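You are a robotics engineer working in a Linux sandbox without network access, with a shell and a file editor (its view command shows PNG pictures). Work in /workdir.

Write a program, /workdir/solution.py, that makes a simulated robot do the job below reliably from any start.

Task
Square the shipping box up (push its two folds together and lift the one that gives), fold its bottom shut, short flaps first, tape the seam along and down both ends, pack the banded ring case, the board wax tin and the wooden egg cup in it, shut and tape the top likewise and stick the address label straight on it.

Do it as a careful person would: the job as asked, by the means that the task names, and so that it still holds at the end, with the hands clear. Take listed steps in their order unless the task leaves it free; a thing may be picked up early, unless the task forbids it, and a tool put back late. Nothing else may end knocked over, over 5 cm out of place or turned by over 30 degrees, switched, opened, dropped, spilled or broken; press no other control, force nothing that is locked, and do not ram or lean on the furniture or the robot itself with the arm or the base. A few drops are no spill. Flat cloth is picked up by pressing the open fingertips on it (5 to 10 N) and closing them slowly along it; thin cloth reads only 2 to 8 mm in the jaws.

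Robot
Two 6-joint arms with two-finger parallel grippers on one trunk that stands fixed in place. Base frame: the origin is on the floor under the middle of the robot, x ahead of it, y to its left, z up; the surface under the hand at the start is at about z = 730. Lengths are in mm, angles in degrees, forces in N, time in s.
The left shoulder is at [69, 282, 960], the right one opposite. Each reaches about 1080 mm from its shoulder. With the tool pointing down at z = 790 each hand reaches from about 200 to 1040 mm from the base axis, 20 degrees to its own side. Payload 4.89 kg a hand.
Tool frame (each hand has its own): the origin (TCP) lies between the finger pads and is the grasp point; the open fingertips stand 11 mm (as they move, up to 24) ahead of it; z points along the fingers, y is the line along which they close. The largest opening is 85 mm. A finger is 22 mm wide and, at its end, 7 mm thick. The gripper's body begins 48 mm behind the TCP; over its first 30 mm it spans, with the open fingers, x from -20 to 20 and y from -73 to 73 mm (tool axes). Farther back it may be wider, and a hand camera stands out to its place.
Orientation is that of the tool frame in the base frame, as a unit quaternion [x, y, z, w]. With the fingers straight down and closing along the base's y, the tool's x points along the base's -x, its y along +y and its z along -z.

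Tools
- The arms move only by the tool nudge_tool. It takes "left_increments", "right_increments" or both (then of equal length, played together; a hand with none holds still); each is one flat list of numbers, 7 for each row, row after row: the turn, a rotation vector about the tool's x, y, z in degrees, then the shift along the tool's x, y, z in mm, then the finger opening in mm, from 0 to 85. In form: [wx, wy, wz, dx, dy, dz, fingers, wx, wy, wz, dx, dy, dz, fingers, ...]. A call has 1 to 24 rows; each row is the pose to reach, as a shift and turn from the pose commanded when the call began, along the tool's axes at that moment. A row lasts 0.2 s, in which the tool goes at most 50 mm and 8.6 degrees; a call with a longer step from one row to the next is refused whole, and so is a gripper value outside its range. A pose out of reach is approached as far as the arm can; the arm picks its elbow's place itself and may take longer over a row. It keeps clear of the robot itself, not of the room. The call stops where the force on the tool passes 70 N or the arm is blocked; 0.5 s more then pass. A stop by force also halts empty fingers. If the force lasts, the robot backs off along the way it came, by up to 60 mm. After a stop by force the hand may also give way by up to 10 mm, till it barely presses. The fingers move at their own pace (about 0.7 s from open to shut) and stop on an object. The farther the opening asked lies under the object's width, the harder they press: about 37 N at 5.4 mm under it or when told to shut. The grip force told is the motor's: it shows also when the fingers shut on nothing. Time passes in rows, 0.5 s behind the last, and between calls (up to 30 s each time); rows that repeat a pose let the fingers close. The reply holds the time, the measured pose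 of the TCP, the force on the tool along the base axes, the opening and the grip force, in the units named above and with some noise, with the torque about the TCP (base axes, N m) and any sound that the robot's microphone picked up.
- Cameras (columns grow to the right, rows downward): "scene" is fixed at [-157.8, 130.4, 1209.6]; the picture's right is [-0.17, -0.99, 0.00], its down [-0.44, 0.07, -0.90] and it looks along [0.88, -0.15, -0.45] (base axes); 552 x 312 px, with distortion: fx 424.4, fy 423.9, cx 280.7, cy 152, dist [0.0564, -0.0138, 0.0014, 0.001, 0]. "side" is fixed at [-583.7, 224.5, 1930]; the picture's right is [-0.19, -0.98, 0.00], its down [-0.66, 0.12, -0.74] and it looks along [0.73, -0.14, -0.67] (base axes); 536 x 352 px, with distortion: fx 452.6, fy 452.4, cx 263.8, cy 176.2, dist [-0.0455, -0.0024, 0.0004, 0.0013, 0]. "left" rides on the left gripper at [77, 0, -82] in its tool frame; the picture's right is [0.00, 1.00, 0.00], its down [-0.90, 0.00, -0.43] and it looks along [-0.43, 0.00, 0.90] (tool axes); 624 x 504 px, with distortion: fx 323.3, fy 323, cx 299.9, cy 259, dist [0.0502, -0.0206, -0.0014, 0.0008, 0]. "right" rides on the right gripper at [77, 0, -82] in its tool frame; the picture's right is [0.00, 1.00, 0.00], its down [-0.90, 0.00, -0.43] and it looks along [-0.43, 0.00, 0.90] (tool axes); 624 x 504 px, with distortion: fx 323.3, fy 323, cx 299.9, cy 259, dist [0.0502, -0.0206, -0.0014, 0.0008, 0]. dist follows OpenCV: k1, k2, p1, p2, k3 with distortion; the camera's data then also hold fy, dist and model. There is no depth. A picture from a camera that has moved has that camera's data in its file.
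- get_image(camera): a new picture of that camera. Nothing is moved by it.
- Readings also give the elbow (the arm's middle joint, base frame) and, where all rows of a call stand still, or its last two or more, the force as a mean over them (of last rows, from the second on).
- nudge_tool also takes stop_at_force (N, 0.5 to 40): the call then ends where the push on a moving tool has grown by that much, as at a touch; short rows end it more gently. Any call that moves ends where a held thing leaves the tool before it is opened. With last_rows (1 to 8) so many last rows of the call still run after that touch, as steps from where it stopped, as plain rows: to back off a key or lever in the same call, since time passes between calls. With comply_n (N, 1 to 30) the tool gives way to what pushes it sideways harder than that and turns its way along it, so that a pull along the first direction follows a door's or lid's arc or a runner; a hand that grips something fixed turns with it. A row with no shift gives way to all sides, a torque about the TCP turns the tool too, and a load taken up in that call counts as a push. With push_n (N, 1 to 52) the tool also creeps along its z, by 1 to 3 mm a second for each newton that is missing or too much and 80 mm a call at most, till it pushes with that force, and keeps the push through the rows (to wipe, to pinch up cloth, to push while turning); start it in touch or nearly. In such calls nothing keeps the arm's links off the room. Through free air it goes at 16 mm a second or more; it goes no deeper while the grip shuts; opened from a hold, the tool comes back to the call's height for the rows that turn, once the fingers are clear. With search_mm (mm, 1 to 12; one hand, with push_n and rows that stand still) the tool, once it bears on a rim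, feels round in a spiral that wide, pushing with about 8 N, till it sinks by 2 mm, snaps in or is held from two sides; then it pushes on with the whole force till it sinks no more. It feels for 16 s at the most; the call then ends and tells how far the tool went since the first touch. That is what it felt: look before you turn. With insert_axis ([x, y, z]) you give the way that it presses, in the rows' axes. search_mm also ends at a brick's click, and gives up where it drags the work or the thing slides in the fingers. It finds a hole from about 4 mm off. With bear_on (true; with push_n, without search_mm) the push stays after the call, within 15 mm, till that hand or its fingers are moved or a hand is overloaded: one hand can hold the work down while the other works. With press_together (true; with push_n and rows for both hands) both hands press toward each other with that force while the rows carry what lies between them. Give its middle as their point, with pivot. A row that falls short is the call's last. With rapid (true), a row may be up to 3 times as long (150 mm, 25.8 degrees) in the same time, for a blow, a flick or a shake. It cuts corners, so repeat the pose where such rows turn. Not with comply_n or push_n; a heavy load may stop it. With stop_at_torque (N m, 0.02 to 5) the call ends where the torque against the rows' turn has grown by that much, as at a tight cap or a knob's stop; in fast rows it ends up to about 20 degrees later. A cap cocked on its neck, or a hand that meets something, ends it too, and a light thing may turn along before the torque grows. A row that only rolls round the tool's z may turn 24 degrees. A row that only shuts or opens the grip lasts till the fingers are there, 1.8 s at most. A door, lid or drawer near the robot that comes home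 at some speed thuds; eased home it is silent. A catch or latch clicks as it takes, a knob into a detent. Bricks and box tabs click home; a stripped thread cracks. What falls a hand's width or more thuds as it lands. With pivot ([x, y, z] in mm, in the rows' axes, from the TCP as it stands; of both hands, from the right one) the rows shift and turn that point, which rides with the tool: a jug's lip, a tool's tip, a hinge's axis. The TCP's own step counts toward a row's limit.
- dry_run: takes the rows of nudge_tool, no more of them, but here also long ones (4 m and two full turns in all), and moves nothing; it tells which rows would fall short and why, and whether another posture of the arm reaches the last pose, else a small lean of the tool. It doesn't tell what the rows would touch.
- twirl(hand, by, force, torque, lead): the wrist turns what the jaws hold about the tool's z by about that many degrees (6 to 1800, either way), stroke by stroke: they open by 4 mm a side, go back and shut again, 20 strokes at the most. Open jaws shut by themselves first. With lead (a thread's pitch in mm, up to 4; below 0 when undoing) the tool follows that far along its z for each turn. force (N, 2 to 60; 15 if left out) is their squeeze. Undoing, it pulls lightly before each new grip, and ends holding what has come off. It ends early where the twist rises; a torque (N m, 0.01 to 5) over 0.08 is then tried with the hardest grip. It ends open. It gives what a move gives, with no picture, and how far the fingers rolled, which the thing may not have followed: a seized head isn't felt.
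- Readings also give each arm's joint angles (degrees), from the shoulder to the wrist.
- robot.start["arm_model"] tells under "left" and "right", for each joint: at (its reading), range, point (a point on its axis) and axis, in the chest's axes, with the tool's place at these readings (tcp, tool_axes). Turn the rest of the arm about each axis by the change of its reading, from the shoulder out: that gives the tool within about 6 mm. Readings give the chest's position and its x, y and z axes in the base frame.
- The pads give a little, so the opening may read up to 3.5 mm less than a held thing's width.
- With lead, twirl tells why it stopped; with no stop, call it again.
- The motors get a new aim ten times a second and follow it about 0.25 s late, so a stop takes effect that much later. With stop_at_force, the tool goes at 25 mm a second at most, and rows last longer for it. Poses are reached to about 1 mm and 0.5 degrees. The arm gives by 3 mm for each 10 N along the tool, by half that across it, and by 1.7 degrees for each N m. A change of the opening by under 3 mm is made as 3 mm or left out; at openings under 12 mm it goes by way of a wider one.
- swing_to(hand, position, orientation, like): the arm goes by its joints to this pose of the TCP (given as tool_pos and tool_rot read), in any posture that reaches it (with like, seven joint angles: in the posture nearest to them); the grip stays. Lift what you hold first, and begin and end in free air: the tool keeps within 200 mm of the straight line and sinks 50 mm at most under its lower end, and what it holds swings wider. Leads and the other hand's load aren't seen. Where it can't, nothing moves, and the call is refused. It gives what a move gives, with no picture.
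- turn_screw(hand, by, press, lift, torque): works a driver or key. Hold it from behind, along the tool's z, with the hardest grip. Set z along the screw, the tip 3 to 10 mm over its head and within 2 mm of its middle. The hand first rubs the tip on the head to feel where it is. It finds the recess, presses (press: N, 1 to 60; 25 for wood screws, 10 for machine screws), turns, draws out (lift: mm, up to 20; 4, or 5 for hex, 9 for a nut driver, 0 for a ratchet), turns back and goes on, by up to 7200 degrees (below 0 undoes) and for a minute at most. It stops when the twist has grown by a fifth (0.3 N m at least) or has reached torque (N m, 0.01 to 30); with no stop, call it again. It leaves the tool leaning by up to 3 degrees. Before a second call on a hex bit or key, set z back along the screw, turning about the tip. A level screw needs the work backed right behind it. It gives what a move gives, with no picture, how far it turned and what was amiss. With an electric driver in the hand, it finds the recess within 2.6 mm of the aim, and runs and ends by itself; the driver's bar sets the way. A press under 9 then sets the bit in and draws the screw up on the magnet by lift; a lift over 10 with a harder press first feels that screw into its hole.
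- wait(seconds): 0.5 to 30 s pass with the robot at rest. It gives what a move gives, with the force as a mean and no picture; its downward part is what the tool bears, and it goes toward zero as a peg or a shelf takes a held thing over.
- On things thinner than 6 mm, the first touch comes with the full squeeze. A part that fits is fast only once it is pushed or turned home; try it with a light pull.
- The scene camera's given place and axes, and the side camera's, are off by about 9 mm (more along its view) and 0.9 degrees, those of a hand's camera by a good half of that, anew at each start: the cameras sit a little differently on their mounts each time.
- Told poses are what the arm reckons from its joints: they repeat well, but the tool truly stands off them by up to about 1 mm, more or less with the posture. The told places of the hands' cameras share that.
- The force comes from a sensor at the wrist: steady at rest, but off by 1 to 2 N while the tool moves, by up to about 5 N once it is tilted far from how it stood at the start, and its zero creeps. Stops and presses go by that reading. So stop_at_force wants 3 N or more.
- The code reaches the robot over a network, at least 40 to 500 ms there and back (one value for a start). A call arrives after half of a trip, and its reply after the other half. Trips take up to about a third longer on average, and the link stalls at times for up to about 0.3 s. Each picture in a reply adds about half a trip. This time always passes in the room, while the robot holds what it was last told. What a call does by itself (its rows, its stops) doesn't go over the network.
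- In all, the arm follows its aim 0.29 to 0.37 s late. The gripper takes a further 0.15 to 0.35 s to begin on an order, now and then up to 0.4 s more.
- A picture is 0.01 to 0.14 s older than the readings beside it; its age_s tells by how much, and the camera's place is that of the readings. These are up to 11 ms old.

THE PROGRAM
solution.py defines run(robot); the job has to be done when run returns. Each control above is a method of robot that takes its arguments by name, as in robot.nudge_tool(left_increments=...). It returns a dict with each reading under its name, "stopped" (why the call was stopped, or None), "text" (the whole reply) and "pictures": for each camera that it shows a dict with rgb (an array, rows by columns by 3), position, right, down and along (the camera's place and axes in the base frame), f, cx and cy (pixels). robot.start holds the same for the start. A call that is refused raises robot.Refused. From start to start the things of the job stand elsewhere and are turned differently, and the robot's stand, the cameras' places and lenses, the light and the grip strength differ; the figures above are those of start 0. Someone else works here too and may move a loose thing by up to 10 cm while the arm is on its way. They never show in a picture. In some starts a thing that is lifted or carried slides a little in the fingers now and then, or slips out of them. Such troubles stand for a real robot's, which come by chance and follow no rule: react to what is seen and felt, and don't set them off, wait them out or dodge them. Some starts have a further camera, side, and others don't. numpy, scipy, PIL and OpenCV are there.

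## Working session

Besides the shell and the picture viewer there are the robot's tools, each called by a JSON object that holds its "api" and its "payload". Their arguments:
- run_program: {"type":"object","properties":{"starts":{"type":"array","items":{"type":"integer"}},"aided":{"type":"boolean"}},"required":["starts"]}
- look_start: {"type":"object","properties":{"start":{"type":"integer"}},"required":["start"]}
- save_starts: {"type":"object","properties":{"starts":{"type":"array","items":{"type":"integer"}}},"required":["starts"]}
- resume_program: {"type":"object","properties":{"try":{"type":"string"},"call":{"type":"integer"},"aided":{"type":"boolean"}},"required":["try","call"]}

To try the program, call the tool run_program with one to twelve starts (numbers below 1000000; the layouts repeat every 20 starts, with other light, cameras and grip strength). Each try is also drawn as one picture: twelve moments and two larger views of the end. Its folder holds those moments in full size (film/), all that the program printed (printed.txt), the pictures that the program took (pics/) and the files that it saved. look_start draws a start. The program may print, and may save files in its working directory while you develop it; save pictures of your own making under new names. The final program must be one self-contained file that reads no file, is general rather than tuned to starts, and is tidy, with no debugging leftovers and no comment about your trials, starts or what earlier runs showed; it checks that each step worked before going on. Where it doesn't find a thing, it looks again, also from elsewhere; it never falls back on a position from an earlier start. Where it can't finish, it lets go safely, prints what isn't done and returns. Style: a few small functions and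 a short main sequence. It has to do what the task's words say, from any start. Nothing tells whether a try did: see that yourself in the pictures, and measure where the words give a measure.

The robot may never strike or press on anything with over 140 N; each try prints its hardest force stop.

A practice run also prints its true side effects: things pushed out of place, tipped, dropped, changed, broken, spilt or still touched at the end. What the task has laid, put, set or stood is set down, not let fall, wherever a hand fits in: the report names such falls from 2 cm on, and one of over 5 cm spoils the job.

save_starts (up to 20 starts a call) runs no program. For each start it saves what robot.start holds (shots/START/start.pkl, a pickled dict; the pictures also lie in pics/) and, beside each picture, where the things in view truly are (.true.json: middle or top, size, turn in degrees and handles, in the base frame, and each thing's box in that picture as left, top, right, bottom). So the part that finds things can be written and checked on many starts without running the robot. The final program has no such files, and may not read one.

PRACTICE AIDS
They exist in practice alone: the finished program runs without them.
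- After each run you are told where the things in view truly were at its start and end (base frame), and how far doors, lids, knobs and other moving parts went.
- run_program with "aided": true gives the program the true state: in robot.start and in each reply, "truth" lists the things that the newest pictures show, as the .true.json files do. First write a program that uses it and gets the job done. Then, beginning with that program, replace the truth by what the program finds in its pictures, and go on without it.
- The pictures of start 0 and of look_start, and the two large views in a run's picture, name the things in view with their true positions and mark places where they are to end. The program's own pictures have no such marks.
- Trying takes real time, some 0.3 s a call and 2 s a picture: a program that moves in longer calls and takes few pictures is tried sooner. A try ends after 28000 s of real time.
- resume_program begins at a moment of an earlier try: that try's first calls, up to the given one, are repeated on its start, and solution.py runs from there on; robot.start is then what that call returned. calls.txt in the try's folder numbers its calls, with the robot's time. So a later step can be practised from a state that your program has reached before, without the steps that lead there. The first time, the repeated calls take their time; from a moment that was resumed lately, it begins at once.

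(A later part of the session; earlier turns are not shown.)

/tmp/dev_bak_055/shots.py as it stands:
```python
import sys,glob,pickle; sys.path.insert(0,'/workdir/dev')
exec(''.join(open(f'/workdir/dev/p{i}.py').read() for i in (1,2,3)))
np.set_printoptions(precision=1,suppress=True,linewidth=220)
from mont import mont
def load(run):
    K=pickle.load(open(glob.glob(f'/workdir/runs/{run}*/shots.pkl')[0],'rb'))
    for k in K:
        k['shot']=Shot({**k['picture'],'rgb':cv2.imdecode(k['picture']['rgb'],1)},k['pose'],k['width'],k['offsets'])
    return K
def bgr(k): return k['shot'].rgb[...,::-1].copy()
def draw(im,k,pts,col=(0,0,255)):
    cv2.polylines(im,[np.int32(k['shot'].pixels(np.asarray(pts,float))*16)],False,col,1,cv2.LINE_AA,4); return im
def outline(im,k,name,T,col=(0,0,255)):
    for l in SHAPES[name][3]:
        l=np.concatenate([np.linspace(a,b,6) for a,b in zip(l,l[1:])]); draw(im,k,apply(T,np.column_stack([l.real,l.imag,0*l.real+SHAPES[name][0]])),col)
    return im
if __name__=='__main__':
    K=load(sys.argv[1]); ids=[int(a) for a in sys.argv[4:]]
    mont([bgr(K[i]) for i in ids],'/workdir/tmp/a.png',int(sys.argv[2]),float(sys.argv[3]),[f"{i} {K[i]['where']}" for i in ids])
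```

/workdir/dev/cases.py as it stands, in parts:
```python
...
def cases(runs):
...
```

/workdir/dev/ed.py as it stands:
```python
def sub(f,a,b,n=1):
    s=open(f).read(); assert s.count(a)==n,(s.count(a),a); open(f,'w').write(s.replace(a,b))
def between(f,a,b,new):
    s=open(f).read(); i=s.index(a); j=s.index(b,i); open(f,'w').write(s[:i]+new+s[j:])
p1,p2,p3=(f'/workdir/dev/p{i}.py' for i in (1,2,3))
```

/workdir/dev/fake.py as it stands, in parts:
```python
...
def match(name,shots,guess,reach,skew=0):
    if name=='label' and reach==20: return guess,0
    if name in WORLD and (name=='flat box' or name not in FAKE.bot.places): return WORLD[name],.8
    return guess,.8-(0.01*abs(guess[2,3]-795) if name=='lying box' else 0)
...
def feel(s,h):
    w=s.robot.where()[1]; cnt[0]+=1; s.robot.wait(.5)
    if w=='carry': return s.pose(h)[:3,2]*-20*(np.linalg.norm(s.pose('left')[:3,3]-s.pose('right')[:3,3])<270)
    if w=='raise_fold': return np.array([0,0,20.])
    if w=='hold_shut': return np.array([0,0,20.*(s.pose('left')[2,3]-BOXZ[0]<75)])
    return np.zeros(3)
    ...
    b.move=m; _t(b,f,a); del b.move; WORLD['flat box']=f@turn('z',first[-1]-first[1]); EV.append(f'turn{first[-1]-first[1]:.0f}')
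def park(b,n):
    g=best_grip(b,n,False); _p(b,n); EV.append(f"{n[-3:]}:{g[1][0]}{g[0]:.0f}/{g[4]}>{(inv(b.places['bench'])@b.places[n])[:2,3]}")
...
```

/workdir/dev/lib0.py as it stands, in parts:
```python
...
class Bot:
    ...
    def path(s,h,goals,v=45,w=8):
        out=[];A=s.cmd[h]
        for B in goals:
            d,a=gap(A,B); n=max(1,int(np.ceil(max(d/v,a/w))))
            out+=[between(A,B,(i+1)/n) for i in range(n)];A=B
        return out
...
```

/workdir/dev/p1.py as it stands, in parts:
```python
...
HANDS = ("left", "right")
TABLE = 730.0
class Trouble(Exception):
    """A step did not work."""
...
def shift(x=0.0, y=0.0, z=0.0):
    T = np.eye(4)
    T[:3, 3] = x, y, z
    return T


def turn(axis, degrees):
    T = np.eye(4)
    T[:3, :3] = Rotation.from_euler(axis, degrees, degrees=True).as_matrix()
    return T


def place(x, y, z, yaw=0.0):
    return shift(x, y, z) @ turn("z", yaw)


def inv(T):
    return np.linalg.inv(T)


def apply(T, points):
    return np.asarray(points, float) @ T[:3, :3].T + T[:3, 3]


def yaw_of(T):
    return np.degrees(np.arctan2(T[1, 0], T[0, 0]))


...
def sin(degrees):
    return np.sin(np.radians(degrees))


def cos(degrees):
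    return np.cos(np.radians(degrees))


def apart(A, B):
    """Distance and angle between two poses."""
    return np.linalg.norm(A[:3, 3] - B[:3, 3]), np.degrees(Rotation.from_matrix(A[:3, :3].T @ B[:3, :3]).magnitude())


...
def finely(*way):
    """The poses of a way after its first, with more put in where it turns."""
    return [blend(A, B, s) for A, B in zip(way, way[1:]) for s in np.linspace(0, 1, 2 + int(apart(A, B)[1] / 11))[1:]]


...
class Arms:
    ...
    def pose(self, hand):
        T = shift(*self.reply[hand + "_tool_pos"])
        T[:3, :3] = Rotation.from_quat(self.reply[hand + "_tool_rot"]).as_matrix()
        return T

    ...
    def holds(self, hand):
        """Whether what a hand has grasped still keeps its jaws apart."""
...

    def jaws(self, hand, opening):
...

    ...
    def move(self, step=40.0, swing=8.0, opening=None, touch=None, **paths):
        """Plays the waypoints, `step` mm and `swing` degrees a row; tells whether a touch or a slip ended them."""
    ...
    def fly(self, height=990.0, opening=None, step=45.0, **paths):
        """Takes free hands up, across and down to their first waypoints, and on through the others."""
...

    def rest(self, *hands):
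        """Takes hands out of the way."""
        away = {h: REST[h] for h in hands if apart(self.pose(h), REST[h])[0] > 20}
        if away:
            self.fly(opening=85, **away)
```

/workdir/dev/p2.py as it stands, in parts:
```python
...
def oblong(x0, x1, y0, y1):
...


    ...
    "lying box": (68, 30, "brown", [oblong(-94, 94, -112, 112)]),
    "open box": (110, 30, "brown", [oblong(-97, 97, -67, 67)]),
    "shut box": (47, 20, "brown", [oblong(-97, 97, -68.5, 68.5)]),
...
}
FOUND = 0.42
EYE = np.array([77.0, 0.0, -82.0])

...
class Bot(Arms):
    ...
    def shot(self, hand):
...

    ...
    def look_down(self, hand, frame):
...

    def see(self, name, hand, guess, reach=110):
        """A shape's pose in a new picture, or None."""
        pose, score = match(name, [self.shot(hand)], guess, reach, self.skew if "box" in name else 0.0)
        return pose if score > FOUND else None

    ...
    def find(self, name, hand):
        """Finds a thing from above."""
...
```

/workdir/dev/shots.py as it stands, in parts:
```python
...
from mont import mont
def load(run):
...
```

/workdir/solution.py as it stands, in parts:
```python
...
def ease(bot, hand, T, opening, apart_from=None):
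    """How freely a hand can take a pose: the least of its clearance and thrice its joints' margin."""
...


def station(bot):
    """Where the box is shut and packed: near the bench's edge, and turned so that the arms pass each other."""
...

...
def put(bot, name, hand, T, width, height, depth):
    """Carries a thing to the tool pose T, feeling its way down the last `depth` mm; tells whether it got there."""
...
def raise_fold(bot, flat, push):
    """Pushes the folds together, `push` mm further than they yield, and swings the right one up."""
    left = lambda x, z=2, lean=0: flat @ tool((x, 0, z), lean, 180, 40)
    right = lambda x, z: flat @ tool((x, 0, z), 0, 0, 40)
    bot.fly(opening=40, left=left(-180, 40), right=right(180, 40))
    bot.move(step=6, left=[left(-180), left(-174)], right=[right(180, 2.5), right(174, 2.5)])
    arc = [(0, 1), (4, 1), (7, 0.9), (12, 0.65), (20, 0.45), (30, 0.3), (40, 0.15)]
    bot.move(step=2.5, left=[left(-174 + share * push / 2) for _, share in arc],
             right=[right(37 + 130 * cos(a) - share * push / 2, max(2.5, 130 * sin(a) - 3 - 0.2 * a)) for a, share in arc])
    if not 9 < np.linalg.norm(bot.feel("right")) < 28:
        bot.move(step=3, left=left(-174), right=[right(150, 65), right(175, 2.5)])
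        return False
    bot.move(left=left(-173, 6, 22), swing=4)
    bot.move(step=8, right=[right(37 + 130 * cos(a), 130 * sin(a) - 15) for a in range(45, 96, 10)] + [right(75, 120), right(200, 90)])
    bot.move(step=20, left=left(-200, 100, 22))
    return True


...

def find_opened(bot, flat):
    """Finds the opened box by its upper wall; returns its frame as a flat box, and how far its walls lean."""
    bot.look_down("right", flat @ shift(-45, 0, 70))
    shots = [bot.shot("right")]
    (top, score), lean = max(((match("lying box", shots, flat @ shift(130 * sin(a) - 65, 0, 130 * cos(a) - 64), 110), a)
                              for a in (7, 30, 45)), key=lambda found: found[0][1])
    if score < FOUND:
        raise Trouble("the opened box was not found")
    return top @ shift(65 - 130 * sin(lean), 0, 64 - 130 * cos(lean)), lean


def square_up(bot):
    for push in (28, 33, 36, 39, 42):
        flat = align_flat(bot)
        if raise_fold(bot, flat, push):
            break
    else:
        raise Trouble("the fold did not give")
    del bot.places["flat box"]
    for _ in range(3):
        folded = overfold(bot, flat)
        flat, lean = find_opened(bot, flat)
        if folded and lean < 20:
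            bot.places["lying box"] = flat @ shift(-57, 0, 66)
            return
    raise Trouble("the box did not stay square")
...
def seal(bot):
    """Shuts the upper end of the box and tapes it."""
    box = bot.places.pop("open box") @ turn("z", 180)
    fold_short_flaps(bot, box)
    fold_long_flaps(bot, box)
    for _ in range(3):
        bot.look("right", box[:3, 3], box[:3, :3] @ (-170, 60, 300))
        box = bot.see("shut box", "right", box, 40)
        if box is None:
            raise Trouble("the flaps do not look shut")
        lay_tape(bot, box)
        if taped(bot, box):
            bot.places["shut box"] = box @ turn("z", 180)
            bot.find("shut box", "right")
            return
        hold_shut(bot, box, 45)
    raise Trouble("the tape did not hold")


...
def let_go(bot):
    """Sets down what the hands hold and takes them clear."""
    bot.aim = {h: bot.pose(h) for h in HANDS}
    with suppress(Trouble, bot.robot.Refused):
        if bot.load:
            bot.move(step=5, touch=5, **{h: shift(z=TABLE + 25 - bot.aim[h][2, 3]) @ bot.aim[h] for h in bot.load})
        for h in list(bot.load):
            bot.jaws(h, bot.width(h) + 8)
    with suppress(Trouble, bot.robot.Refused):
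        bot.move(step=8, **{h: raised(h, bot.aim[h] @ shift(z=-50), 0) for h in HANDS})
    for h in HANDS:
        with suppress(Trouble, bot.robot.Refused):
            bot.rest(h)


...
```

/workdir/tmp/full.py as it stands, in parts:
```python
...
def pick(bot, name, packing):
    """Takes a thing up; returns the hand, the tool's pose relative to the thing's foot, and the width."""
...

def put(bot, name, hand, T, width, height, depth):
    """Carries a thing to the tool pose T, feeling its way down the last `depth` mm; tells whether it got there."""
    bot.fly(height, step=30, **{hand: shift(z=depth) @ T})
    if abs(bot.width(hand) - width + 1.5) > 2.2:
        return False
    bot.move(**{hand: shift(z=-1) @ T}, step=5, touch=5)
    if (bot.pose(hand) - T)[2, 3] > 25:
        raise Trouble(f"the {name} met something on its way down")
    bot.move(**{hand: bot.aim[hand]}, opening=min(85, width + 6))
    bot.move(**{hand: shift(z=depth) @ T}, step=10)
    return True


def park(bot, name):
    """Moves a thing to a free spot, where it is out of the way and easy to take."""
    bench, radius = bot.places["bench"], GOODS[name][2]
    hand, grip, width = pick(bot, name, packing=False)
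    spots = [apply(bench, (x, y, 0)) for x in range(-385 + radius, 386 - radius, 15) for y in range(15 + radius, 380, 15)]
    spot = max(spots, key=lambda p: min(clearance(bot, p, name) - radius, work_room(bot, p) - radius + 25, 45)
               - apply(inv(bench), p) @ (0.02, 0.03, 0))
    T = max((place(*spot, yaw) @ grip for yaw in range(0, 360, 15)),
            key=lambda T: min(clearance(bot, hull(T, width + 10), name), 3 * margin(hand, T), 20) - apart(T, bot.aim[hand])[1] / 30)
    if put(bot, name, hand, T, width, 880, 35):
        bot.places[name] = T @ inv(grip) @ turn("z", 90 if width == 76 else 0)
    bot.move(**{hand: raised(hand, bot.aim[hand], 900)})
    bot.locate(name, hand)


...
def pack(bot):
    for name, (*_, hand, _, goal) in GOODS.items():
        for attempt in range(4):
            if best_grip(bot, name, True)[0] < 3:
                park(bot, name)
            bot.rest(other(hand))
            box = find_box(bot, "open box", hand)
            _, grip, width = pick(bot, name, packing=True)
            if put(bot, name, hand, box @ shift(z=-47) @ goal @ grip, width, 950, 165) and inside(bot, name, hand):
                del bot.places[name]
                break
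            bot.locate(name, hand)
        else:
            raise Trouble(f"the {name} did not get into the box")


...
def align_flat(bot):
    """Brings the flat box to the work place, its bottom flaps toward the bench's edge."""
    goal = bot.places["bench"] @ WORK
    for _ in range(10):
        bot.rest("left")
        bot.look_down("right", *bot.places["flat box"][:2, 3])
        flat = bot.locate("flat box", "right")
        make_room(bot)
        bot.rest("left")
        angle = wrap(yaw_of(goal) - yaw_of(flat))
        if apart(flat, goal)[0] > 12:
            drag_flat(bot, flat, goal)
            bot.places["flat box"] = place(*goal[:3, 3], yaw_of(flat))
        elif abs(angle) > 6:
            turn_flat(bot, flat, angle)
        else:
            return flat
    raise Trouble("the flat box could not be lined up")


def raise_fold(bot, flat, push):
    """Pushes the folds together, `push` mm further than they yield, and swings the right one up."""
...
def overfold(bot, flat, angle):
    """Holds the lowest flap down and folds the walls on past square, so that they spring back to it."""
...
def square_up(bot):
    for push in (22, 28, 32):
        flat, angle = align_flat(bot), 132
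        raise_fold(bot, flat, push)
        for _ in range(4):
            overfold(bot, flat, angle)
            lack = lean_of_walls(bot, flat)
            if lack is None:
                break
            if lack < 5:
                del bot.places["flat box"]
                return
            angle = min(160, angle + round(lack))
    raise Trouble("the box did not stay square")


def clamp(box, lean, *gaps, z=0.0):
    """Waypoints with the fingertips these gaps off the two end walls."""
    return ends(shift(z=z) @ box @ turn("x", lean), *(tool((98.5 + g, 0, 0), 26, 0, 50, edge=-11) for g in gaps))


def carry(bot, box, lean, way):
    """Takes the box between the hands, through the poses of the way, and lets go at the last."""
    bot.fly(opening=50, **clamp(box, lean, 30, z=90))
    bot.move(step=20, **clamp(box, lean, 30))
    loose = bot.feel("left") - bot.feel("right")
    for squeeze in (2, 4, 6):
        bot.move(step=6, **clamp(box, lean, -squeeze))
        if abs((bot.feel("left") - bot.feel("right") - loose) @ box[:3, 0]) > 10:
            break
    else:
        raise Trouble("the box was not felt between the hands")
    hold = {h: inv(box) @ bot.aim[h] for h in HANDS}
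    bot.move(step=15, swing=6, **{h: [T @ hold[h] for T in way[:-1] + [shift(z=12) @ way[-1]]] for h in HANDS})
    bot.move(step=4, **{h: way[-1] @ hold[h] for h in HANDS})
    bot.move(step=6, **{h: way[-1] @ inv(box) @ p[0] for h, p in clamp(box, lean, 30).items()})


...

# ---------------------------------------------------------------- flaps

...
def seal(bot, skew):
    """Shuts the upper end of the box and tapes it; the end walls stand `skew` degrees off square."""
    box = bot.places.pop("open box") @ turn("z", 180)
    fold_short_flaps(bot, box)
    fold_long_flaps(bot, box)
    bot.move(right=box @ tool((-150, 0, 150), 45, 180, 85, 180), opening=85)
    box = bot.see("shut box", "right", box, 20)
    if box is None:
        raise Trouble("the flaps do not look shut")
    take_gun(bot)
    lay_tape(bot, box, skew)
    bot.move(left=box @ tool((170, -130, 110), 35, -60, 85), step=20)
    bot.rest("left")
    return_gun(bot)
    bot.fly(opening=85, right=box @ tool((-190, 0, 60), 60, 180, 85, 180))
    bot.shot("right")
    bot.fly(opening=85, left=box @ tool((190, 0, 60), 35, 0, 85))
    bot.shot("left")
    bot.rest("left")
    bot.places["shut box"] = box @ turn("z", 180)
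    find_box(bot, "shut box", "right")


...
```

View /workdir/tmp/a.png

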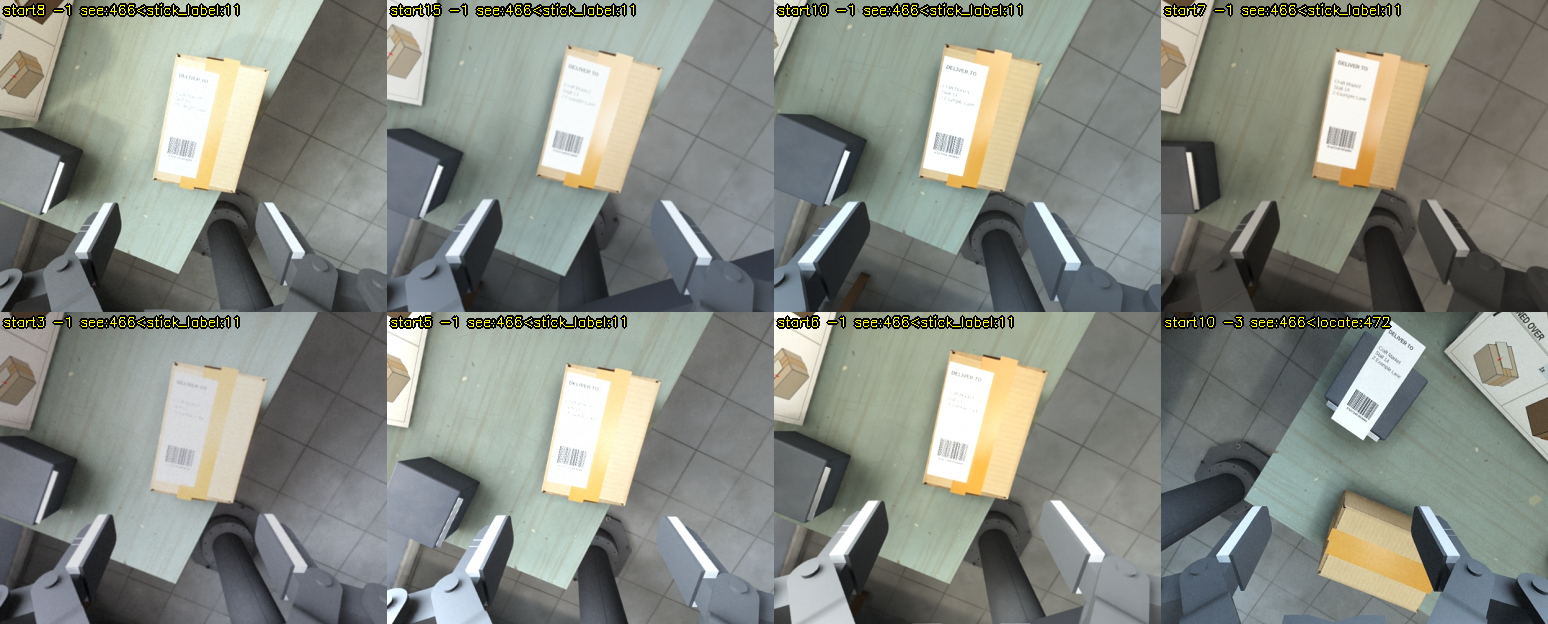

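```bash
cd /workdir && python - <<'E'
import sys; sys.path.insert(0,'/workdir/dev')
from ed import *
sub(p3,'''if not 9 < np.linalg.norm(bot.feel("right")) < 28:''','''if np.linalg.norm(bot.feel("right")) > 28:''')
between(p3,'def find_opened(bot, flat):','def clamp(','''def find_opened(bot, flat):
    """Finds the opened box by its upper wall; returns its frame as a flat box, or None, and how far its walls lean."""
    bot.look_down("right", flat @ shift(-45, 0, 70))
    shots = [bot.shot("right")]
    (top, score), lean = max(((match("lying box", shots, flat @ shift(130 * sin(a) - 65, 0, 130 * cos(a) - 64), 110), a)
                              for a in (7, 30, 45)), key=lambda found: found[0][1])
    return top @ shift(65 - 130 * sin(lean), 0, 64 - 130 * cos(lean)) if score > LIKELY else None, lean


def square_up(bot):
    for push in (30, 33, 36, 38, 40):
        flat = align_flat(bot)
        for _ in range(3 if raise_fold(bot, flat, push) else 0):
            folded = overfold(bot, flat)
            flat, lean = find_opened(bot, flat)
            if flat is None:
                break
            if folded and lean < 20:
                del bot.places["flat box"]
                bot.places["lying box"] = flat @ shift(-57, 0, 66)
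                return
    raise Trouble("the box could not be squared up")


''')
between(p3,'def carry(bot, box, lean, way):','# ---------------------------------------------------------------- flaps','''def take_box(bot, box, lean):
    """Brings the hands down at the box's ends and together; tells whether it is felt between them."""
    bot.fly(opening=50, **clamp(box, lean, 30, z=90))
    if not bot.move(step=5, touch=12, **clamp(box, lean, 30)):
        loose = bot.feel("left") - bot.feel("right")
        for squeeze in (2, 4, 6):
            bot.move(step=6, **clamp(box, lean, -squeeze))
            if abs((bot.feel("left") - bot.feel("right") - loose) @ box[:3, 0]) > 10:
                return True
        bot.move(step=6, **clamp(box, lean, 30))
    return False


def carry(bot, name, lean, way):
    """Takes the box through the poses of a way and lets go at the last; if it is not felt, finds it anew instead."""
    box = bot.places[name]
    if not take_box(bot, box, lean):
        bot.rest(*HANDS)
        bot.find(name, "right")
        return False
    hold = {h: inv(box) @ bot.aim[h] for h in HANDS}
    try:
        bot.move(step=15, swing=6, **{h: [T @ hold[h] for T in finely(box, *way[:-1], shift(z=12) @ way[-1])] for h in HANDS})
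    except Trouble:
        bot.lower(*HANDS)
        raise
    bot.move(step=4, **{h: way[-1] @ hold[h] for h in HANDS})
    bot.move(step=6, **{h: way[-1] @ inv(box) @ p[0] for h, p in clamp(box, lean, 30).items()})
    bot.places[name] = way[-1]
    return True


def tip_over(bot, name, new_name, height):
    """Tips the box a quarter turn about its long axis, the near side going up; its middle ends at that height."""
    def merit(*poses):
        return min(30, *(ease(bot, h, T, 50) for pose in poses for h, p in clamp(pose, 55, 0, 30).items() for T in p))

    way = lambda spot: [spot @ shift(z=z) @ turn("x", -a) for z, a in ((140, 0), (140, 45), (140, 90), (height, 90))]
    spots = [place(*apply(bot.places["bench"], (x, y, 0)), yaw)
             for x, y, yaw in product(range(-105, 71, 35), (100, 78), (-52, -60, -68, -76))]
    goal = max(spots, key=lambda spot: merit(*way(spot)) - abs(yaw_of(spot) + 64) / 10 - apart(spot, bot.places[name])[0] / 100)
    for _ in range(5):
        box = bot.places[name]
        start = max([box] + [spot @ shift(z=box[2, 3] - TABLE) for spot in spots],
                    key=lambda T: merit(T, shift(z=90) @ T, *finely(T, way(goal)[0])) + 10 * (T is box) - apart(T, goal)[0] / 100)
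        if start is not box:
            carry(bot, name, 0, [shift(z=12) @ box, start])
        elif carry(bot, name, 55, [shift(z=25) @ box, *way(goal)]):
            bot.places[new_name] = bot.places.pop(name) @ turn("x", 90)
            return
    raise Trouble("the box could not be tipped over")


def line_up(bot):
    """Sets the open box down at the station."""
    for _ in range(4):
        box = bot.places["open box"]
        if carry(bot, "open box", 0, [shift(z=12) @ box, station(bot) @ shift(z=box[2, 3] - TABLE + 2)]):
            bot.places["open box"][2, 3] = box[2, 3]
            bot.rest("left")
            bot.find("open box", "right")
            return
    raise Trouble("the box could not be lined up")


def stand_bottom_up(bot):
    bot.skew = -2.6
    tip_over(bot, "lying box", "open box", 111.5)
    line_up(bot)


def turn_upright(bot):
    bot.skew = -bot.skew
    tip_over(bot, "shut box", "half shut box", 68.5)
    tip_over(bot, "half shut box", "open box", 49)
    bot.places["open box"][2, 3] = TABLE + 47
    line_up(bot)


''')
sub(p2,'''    "open box": (110''','''    "half shut box": (68, 30, "brown", [oblong(-94, 94, -112, 46)]),
    "open box": (110''')
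sub(p2,'FOUND = 0.42\n','FOUND, LIKELY = 0.42, 0.33  # least scores: in a search, and where the thing is expected\n')
sub(p2,'''    def see(self, name, hand, guess, reach=110):''','''    def see(self, name, hand, guess, reach=110, least=FOUND):''')
sub(p2,'return pose if score > FOUND else None','return pose if score > least else None')
sub(p1,'''    def rest(self, *hands):''','''    def lower(self, *hands):
        """Lowers hands together until they or their load touch something."""
        depth = min(self.aim[h][2, 3] for h in hands) - TABLE - 20
        self.move(step=5, touch=5, **{h: shift(z=-depth) @ self.aim[h] for h in hands})

    def rest(self, *hands):''')
sub(p3,'''            bot.move(step=5, touch=5, **{h: shift(z=TABLE + 25 - bot.aim[h][2, 3]) @ bot.aim[h] for h in bot.load})
''','''            bot.lower(*bot.load)
''')
# goods
between(p3,'def put(bot, name, hand','def park(','''def put(bot, hand, goal, height, depth):
    """Sets a thing down at a tool pose, feeling its way for the last `depth` mm; tells whether it got there.

    If something is in the way, it goes back to where it was taken.
    """
    for T in (goal, shift(z=-60) @ bot.aim[hand]):
        bot.fly(height, step=30, **{hand: shift(z=depth) @ T})
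        if not bot.holds(hand):
            return False
        bot.move(**{hand: shift(z=-1) @ T}, step=5, touch=5)
        if (bot.pose(hand) - T)[2, 3] < 25:
            bot.jaws(hand, bot.load[hand] + 6)
            bot.move(**{hand: shift(z=depth) @ T}, step=10)
            return T is goal
    raise Trouble("there is no room to set a thing down")


''')
sub(p3,'put(bot, name, hand, T, width, 880, 35)','put(bot, hand, T, 880, 35)')
sub(p3,'''            _, grip, width = pick(bot, name, packing=True)
            if put(bot, name, hand, box @ shift(z=-47) @ goal @ grip, width, 950, 165) and''','''            grip = pick(bot, name, packing=True)[1]
            if put(bot, hand, box @ shift(z=-47) @ goal @ grip, 950, 165) and''')
sub(p3,'for attempt in range(4):','for _ in range(4):')
sub(p3,'''    box = bot.places.pop("open box") @ turn("z", 180)
''','''    bot.rest("left")
    box = bot.find("open box", "right") @ turn("z", 180)
    del bot.places["open box"]
''')
sub(p3,'''box = bot.see("shut box", "right", box, 40)''','''box = bot.see("shut box", "right", box, 40, LIKELY)''')
E
cat > tmp/h2.py <<'E'
import sys; sys.path.insert(0,'/workdir/dev')
from cases import *
C=cases(['053','059'])
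import collections
S=collections.defaultdict(list)
for c in C: S[c['name'],c['k']['where'].split('<')[1].split(':')[0] if '<' in c['k']['where'] else '', c['step']].append(c['old'])
for k,v in sorted(S.items()): print(k,len(v),np.round(sorted(v),2).tolist()[:6],'..',max(v))
for c in C:
    if c['name']=='shut box' and c['step']==7:
        top=c['T']@shift(0,32,47); print(c['run'],'no label',round(match('label',c['shots'],top@shift(z=-76),30)[1],2),end='; ')
E
python tmp/h2.py
```

```text
('bench', 'step', 0) 16 [0.59, 0.6, 0.63, 0.63, 0.64, 0.67] .. 0.87
('egg cup', 'locate', 0) 1 [0.72] .. 0.72
('egg cup', 'locate', 1) 8 [0.65, 0.7, 0.7, 0.73, 0.73, 0.74] .. 0.76
('egg cup', 'locate', 5) 12 [0.67, 0.67, 0.67, 0.7, 0.71, 0.71] .. 0.79
('egg cup', 'pack', 5) 12 [0.79, 0.8, 0.8, 0.8, 0.8, 0.81] .. 0.84
('egg cup', 'step', 0) 15 [0.6, 0.61, 0.65, 0.66, 0.67, 0.71] .. 0.75
('flat box', 'locate', 1) 65 [0.08, 0.1, 0.29, 0.3, 0.33, 0.58] .. 0.71
('flat box', 'step', 0) 16 [0.59, 0.61, 0.62, 0.63, 0.63, 0.64] .. 0.71
('hub', 'hub_shift', 3) 41 [0.26, 0.3, 0.32, 0.48, 0.5, 0.56] .. 0.82
('hub', 'hub_shift', 6) 43 [0.26, 0.28, 0.29, 0.3, 0.31, 0.5] .. 0.83
('label', 'locate', 7) 15 [0.66, 0.67, 0.73, 0.82, 0.85, 0.85] .. 0.88
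('label', 'peel_label', 7) 15 [0.01, 0.14, 0.17, 0.17, 0.19, 0.2] .. 0.87
('label', 'step', 0) 16 [0.75, 0.75, 0.77, 0.81, 0.81, 0.81] .. 0.86
('label', 'stick_label', 7) 12 [0.45, 0.49, 0.51, 0.54, 0.55, 0.63] .. 0.8
('lying box', 'square_up', 1) 45 [0.32, 0.33, 0.33, 0.33, 0.33, 0.33] .. 0.72
('open box', 'locate', 2) 15 [0.47, 0.53, 0.55, 0.56, 0.57, 0.57] .. 0.65
('open box', 'locate', 4) 12 [0.58, 0.58, 0.59, 0.59, 0.62, 0.62] .. 0.68
('open box', 'locate', 5) 36 [0.58, 0.58, 0.58, 0.59, 0.59, 0.59] .. 0.69
('ring case', 'locate', 0) 1 [0.74] .. 0.74
('ring case', 'locate', 1) 22 [0.6, 0.63, 0.69, 0.7, 0.7, 0.72] .. 0.8
('ring case', 'locate', 5) 12 [0.62, 0.63, 0.68, 0.76, 0.77, 0.77] .. 0.81
('ring case', 'pack', 5) 12 [0.78, 0.79, 0.79, 0.79, 0.79, 0.8] .. 0.82
('ring case', 'step', 0) 15 [0.48, 0.61, 0.65, 0.66, 0.66, 0.68] .. 0.74
('shut box', 'locate', 3) 12 [0.58, 0.59, 0.6, 0.6, 0.62, 0.62] .. 0.69
('shut box', 'locate', 6) 12 [0.53, 0.6, 0.6, 0.62, 0.62, 0.62] .. 0.68
('shut box', 'locate', 7) 12 [0.54, 0.59, 0.6, 0.61, 0.62, 0.62] .. 0.67
('shut box', 'seal', 3) 15 [0.5, 0.52, 0.55, 0.55, 0.55, 0.55] .. 0.62
('shut box', 'seal', 6) 12 [0.46, 0.5, 0.51, 0.52, 0.52, 0.53] .. 0.62
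('tape gun', 'locate', 0) 2 [0.0, 0.69] .. 0.69
('tape gun', 'locate', 3) 23 [0.13, 0.22, 0.22, 0.23, 0.65, 0.67] .. 0.78
('tape gun', 'locate', 6) 15 [0.66, 0.69, 0.71, 0.72, 0.73, 0.73] .. 0.77
('tape gun', 'retrieve_gun', 3) 1 [0.7] .. 0.7
('tape gun', 'step', 0) 16 [0.31, 0.42, 0.47, 0.5, 0.55, 0.57] .. 0.8
('wax tin', 'locate', 0) 1 [0.85] .. 0.85
('wax tin', 'locate', 1) 10 [0.43, 0.81, 0.83, 0.86, 0.87, 0.87] .. 0.89
('wax tin', 'locate', 5) 12 [0.63, 0.65, 0.72, 0.78, 0.8, 0.83] .. 0.88
('wax tin', 'pack', 5) 12 [0.56, 0.58, 0.66, 0.67, 0.68, 0.68] .. 0.86
('wax tin', 'step', 0) 15 [0.59, 0.61, 0.62, 0.64, 0.69, 0.8] .. 0.87
053_start1 no label 0.13; 053_start11 no label 0.11; 053_start16 no label 0.32; 053_start18 no label 0.31; 053_start2 no label 0.31; 059_start10 no label 0.29; 059_start15 no label 0.31; 059_start3 no label 0.29; 059_start5 no label 0.36; 059_start6 no label 0.34; 059_start7 no label 0.1; 059_start8 no label 0.31; 
```

```bash
cd /workdir; wc -l dev/p1.py dev/p2.py dev/p3.py; cat dev/p1.py
```

```text
  278 dev/p1.py
  218 dev/p2.py
  766 dev/p3.py
 1262 total
"""Sets up a shipping box, packs it, tapes it shut and labels it.

Poses are 4 x 4 matrices in the base frame, in mm. A thing's frame lies on the bench under its middle,
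except for the set-up box, whose frame is at the middle of its walls, with x along the seam.
"""
from contextlib import suppress
from itertools import combinations, product, takewhile

import cv2
import numpy as np
from scipy.optimize import least_squares
from scipy.spatial.transform import Rotation

HANDS = ("left", "right")
TABLE = 730.0


class Trouble(Exception):
    """A step did not work."""


def other(hand):
    return HANDS[hand == "left"]


# ---------------------------------------------------------------- geometry

def unit(v):
    return np.asarray(v, float) / np.linalg.norm(v)


def shift(x=0.0, y=0.0, z=0.0):
    T = np.eye(4)
    T[:3, 3] = x, y, z
    return T


def turn(axis, degrees):
    T = np.eye(4)
    T[:3, :3] = Rotation.from_euler(axis, degrees, degrees=True).as_matrix()
    return T


def place(x, y, z, yaw=0.0):
    return shift(x, y, z) @ turn("z", yaw)


def inv(T):
    return np.linalg.inv(T)


def apply(T, points):
    return np.asarray(points, float) @ T[:3, :3].T + T[:3, 3]


def yaw_of(T):
    return np.degrees(np.arctan2(T[1, 0], T[0, 0]))


def wrap(angle, period=360.0):
    return (angle + period / 2) % period - period / 2


def sin(degrees):
    return np.sin(np.radians(degrees))


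def cos(degrees):
    return np.cos(np.radians(degrees))


def apart(A, B):
    """Distance and angle between two poses."""
    return np.linalg.norm(A[:3, 3] - B[:3, 3]), np.degrees(Rotation.from_matrix(A[:3, :3].T @ B[:3, :3]).magnitude())


def blend(A, B, s):
    """The pose at a share s of the straight way from A to B."""
    T = shift(*((1 - s) * A[:3, 3] + s * B[:3, 3]))
    T[:3, :3] = A[:3, :3] @ Rotation.from_rotvec(s * Rotation.from_matrix(A[:3, :3].T @ B[:3, :3]).as_rotvec()).as_matrix()
    return T


def finely(*way):
    """The poses of a way after its first, with more put in where it turns."""
    return [blend(A, B, s) for A, B in zip(way, way[1:]) for s in np.linspace(0, 1, 2 + int(apart(A, B)[1] / 11))[1:]]


def fingertips(opening):
    """How far the fingertips stand ahead of the TCP."""
    return np.sqrt(57.5 ** 2 - (opening / 2 - 5.5) ** 2) - 33


def tool(point, lean=0.0, side=0.0, opening=0.0, roll=0.0, edge=0.0):
    """Tool pose with the fingertips at a point and the wrist leaning toward the bearing `side`.

    With no roll the camera is on the side leant to; `edge` picks a point along the tool's x.
    """
    return (shift(*point) @ turn("z", side) @ turn("y", lean) @ turn("x", 180) @ turn("z", roll)
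            @ shift(-edge, 0, -fingertips(opening)))


# ---------------------------------------------------------------- arms

MIRROR = np.diag([1.0, -1.0, 1.0, 1.0])
LIMITS = np.array([[-170, 170], [-95, 112], [2, 164], [-66, 273], [-170, 170], [-175, 175]])


def joints(hand, T):
    """Joint angles for a tool pose, in the arm's usual posture."""
    T = shift(-60, 420, -960) @ (MIRROR @ T @ MIRROR if hand == "left" else T)
    wrist = T[:3, 3] - 242 * T[:3, 2]
    q1 = np.degrees(np.arctan2(wrist[1], wrist[0]) - np.arcsin(134 / np.hypot(*wrist[:2])))
    T = turn("z", -q1) @ T
    x, z = T[:3, 0], T[:3, 2]
    a = unit(np.cross([0, 1, 0], z))
    c = T[:3, 3] - 242 * z + 100 * a
    q3 = np.arccos(np.clip((c[0] ** 2 + c[2] ** 2 - 425 ** 2 - 392 ** 2) / (2 * 425 * 392), -1, 1))
    q2 = np.arctan2(c[0], c[2]) - np.arctan2(392 * np.sin(q3), 425 + 392 * np.cos(q3))
    q4 = (np.degrees(q2 + q3 + np.arctan2(-a[2], -a[0])) + 66) % 360 - 66
    return np.array([q1, *np.degrees([q2, q3]), q4, *np.degrees([np.arccos(z[1]), np.arctan2(x @ np.cross(z, a), x @ a)])])


def links(hand, q):
    """Poses of the three wrist joints and of the tool for joint angles."""
    first = shift(60, -420, 960) @ turn("z", q[0]) @ turn("y", q[1]) @ shift(z=425) @ turn("y", q[2]) @ shift(z=392)
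    second = first @ shift(0, 134) @ turn("y", -q[3])
    third = second @ shift(100) @ turn("x", 90 - q[4]) @ turn("z", -q[5]) @ turn("y", 180)
    return [MIRROR @ T @ MIRROR if hand == "left" else T for T in (first, second, third, third @ shift(z=242))]


def between(hand, A, B, s):
    """A pose on the way from A to B; wide turns follow the joints, which keeps the arm within its range."""
    T = blend(A, B, s)
    if apart(A, B)[1] > 40 and s < 1:
        J = links(hand, (1 - s) * joints(hand, A) + s * joints(hand, B))[-1]
        return shift(z=max(0.0, T[2, 3] - J[2, 3])) @ J
    return T


def margin(hand, T):
    """How far, in degrees, the arm stays from its limits and from being stretched out."""
    q = joints(hand, T)
    return min(np.min(q - LIMITS[:, 0]), np.min(LIMITS[:, 1] - q), q[2] - 12, q[4] - 12, 168 - q[4])


def raised(hand, T, height):
    """A pose lifted to at least a height, and drawn toward the shoulder as far as the reach demands."""
    T = shift(z=max(0.0, height - T[2, 3])) @ T
    while joints(hand, T)[2] < 22:
        T = shift(*10 * unit(np.array([60, 420 if hand == "left" else -420]) - T[:2, 3])) @ T
    return T


def ends(frame, *poses):
    """The same waypoints at both ends of a frame's x, each end for the hand on its side."""
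    left = 0 if frame[1, 0] > 0 else 180
    return {h: [frame @ turn("z", a) @ T for T in poses] for h, a in zip(HANDS, (left, left + 180))}


REST = {"left": tool((430, 430, 1050), 0, 180, 85), "right": tool((430, -430, 1050), 0, 180, 85)}


class Arms:
    """Moves the hands through waypoints, given by the hand's name as one pose or a list."""

    def __init__(self, robot):
        self.robot, self.reply = robot, robot.start
        self.aim = {h: self.pose(h) for h in HANDS}
        self.opening = {h: min(85.0, self.width(h)) for h in HANDS}
        self.load = {}  # per hand, the width of what it has grasped

    def pose(self, hand):
        T = shift(*self.reply[hand + "_tool_pos"])
        T[:3, :3] = Rotation.from_quat(self.reply[hand + "_tool_rot"]).as_matrix()
        return T

    def width(self, hand):
        return self.reply[hand + "_gripper_width"]

    def holds(self, hand):
        """Whether what a hand has grasped still keeps its jaws apart."""
        return hand in self.load and max(self.opening[hand] + 0.8, self.load[hand] - 4) < self.width(hand) < self.load[hand] + 2

    def jaws(self, hand, opening):
        self.move(**{hand: self.aim[hand]}, opening=opening)

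    def grasp(self, hand, width, squeeze):
        """Shuts the jaws to `squeeze` mm under a thing's width; tells whether they hold it."""
        self.jaws(hand, width - squeeze)
        self.load[hand] = width
        return self.holds(hand)

    def feel(self, hand):
        """The force on a hand at rest."""
        self.reply = self.robot.wait(seconds=0.5)
        return np.array(self.reply.get(hand + "_mean force", self.reply[hand + "_wrist_force"]))

    def rows(self, paths, step, swing):
        """Cuts the ways through the waypoints into rows, the hands keeping pace with each other."""
        rows = [{h: self.aim[h] for h in paths}]
        for k in range(max(map(len, paths.values()))):
            start, goal, count = rows[-1], {h: p[min(k, len(p) - 1)] for h, p in paths.items()}, 1
            while True:
                leg = [start] + [{h: between(h, start[h], goal[h], (i + 1) / count) for h in paths} for i in range(count)]
                excess = max(np.max(np.divide(apart(p[h], q[h]), (step, swing))) for p, q in zip(leg, leg[1:]) for h in paths)
                if excess <= 1.001:
                    break
                if count > 300:
                    raise Trouble("a pose is out of reach")
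                count = max(count + 1, int(count * excess))
            rows += leg[1:]
        return rows[1:]

    def play(self, rows, **options):
        """One call to the robot; returns why it stopped, or None."""
        for h in rows[0]:
            steps = [inv(self.aim[h]) @ row[h] for row in rows]
            options[h + "_increments"] = [float(v) for D in steps for v in (
                *Rotation.from_matrix(D[:3, :3]).as_rotvec(degrees=True), *D[:3, 3], self.opening[h])]
        self.reply = self.robot.nudge_tool(**options)
        stopped = self.reply["stopped"]
        self.aim.update({h: self.pose(h) for h in HANDS} if stopped else rows[-1])
        return stopped

    def move(self, step=40.0, swing=8.0, opening=None, touch=None, **paths):
        """Plays the waypoints, `step` mm and `swing` degrees a row; tells whether a touch or a slip ended them."""
        paths = {h: p if isinstance(p, list) else [p] for h, p in paths.items()}
        if opening is not None:
            self.opening.update({h: min(85.0, opening) for h in paths})
            self.load = {h: width for h, width in self.load.items() if h not in paths}
        idle = {h: self.aim[h] for h in HANDS if h not in paths}
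        rows = self.rows(paths, step, swing)
        while rows:
            batch, rows = rows[:24], rows[24:]
            stopped = self.play(batch, **({"stop_at_force": touch} if touch else {}))
            if stopped:
                for h, T in idle.items():  # a stop also eases the push of a hand that holds something down
                    give = 0.3 * T[:3, 2] @ self.reply[h + "_wrist_force"]
                    if apart(T, self.aim[h])[0] > 1.5:
                        self.play(self.rows({h: [T @ shift(z=give)]}, 10, 4))
                        self.aim[h] = T
                if "left the tool" not in stopped:
                    if touch:
                        return True
                    raise Trouble(stopped)
                for h in self.load.keys() & paths:
                    self.feel(h)
                    if not self.holds(h):
                        return True
                nearest = np.argmin([sum(sum(apart(row[h], self.aim[h])) for h in paths) for row in batch])
                rows = self.rows({h: [batch[nearest][h]] for h in paths}, step, swing) + batch[nearest + 1:] + rows
            elif any(apart(self.aim[h], self.pose(h))[0] > 10 + np.linalg.norm(self.reply[h + "_wrist_force"]) for h in paths):
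                self.aim.update({h: self.pose(h) for h in paths})
                raise Trouble("a hand fell short of its pose")
        return False

    def fly(self, height=990.0, opening=None, step=45.0, **paths):
        """Takes free hands up, across and down to their first waypoints, and on through the others."""
        for h, p in paths.items():
            p = p if isinstance(p, list) else [p]
            self.aim[h] = self.pose(h)
            paths[h] = [raised(h, self.aim[h], height), raised(h, p[0], height), *p]
        self.move(step=step, **{h: p[0] for h, p in paths.items()})
        self.move(step=step, opening=opening, **{h: p[1:] for h, p in paths.items()})

    def lower(self, *hands):
        """Lowers hands together until they or their load touch something."""
        depth = min(self.aim[h][2, 3] for h in hands) - TABLE - 20
        self.move(step=5, touch=5, **{h: shift(z=-depth) @ self.aim[h] for h in hands})

    def rest(self, *hands):
        """Takes hands out of the way."""
        away = {h: REST[h] for h in hands if apart(self.pose(h), REST[h])[0] > 20}
        if away:
            self.fly(opening=85, **away)
```

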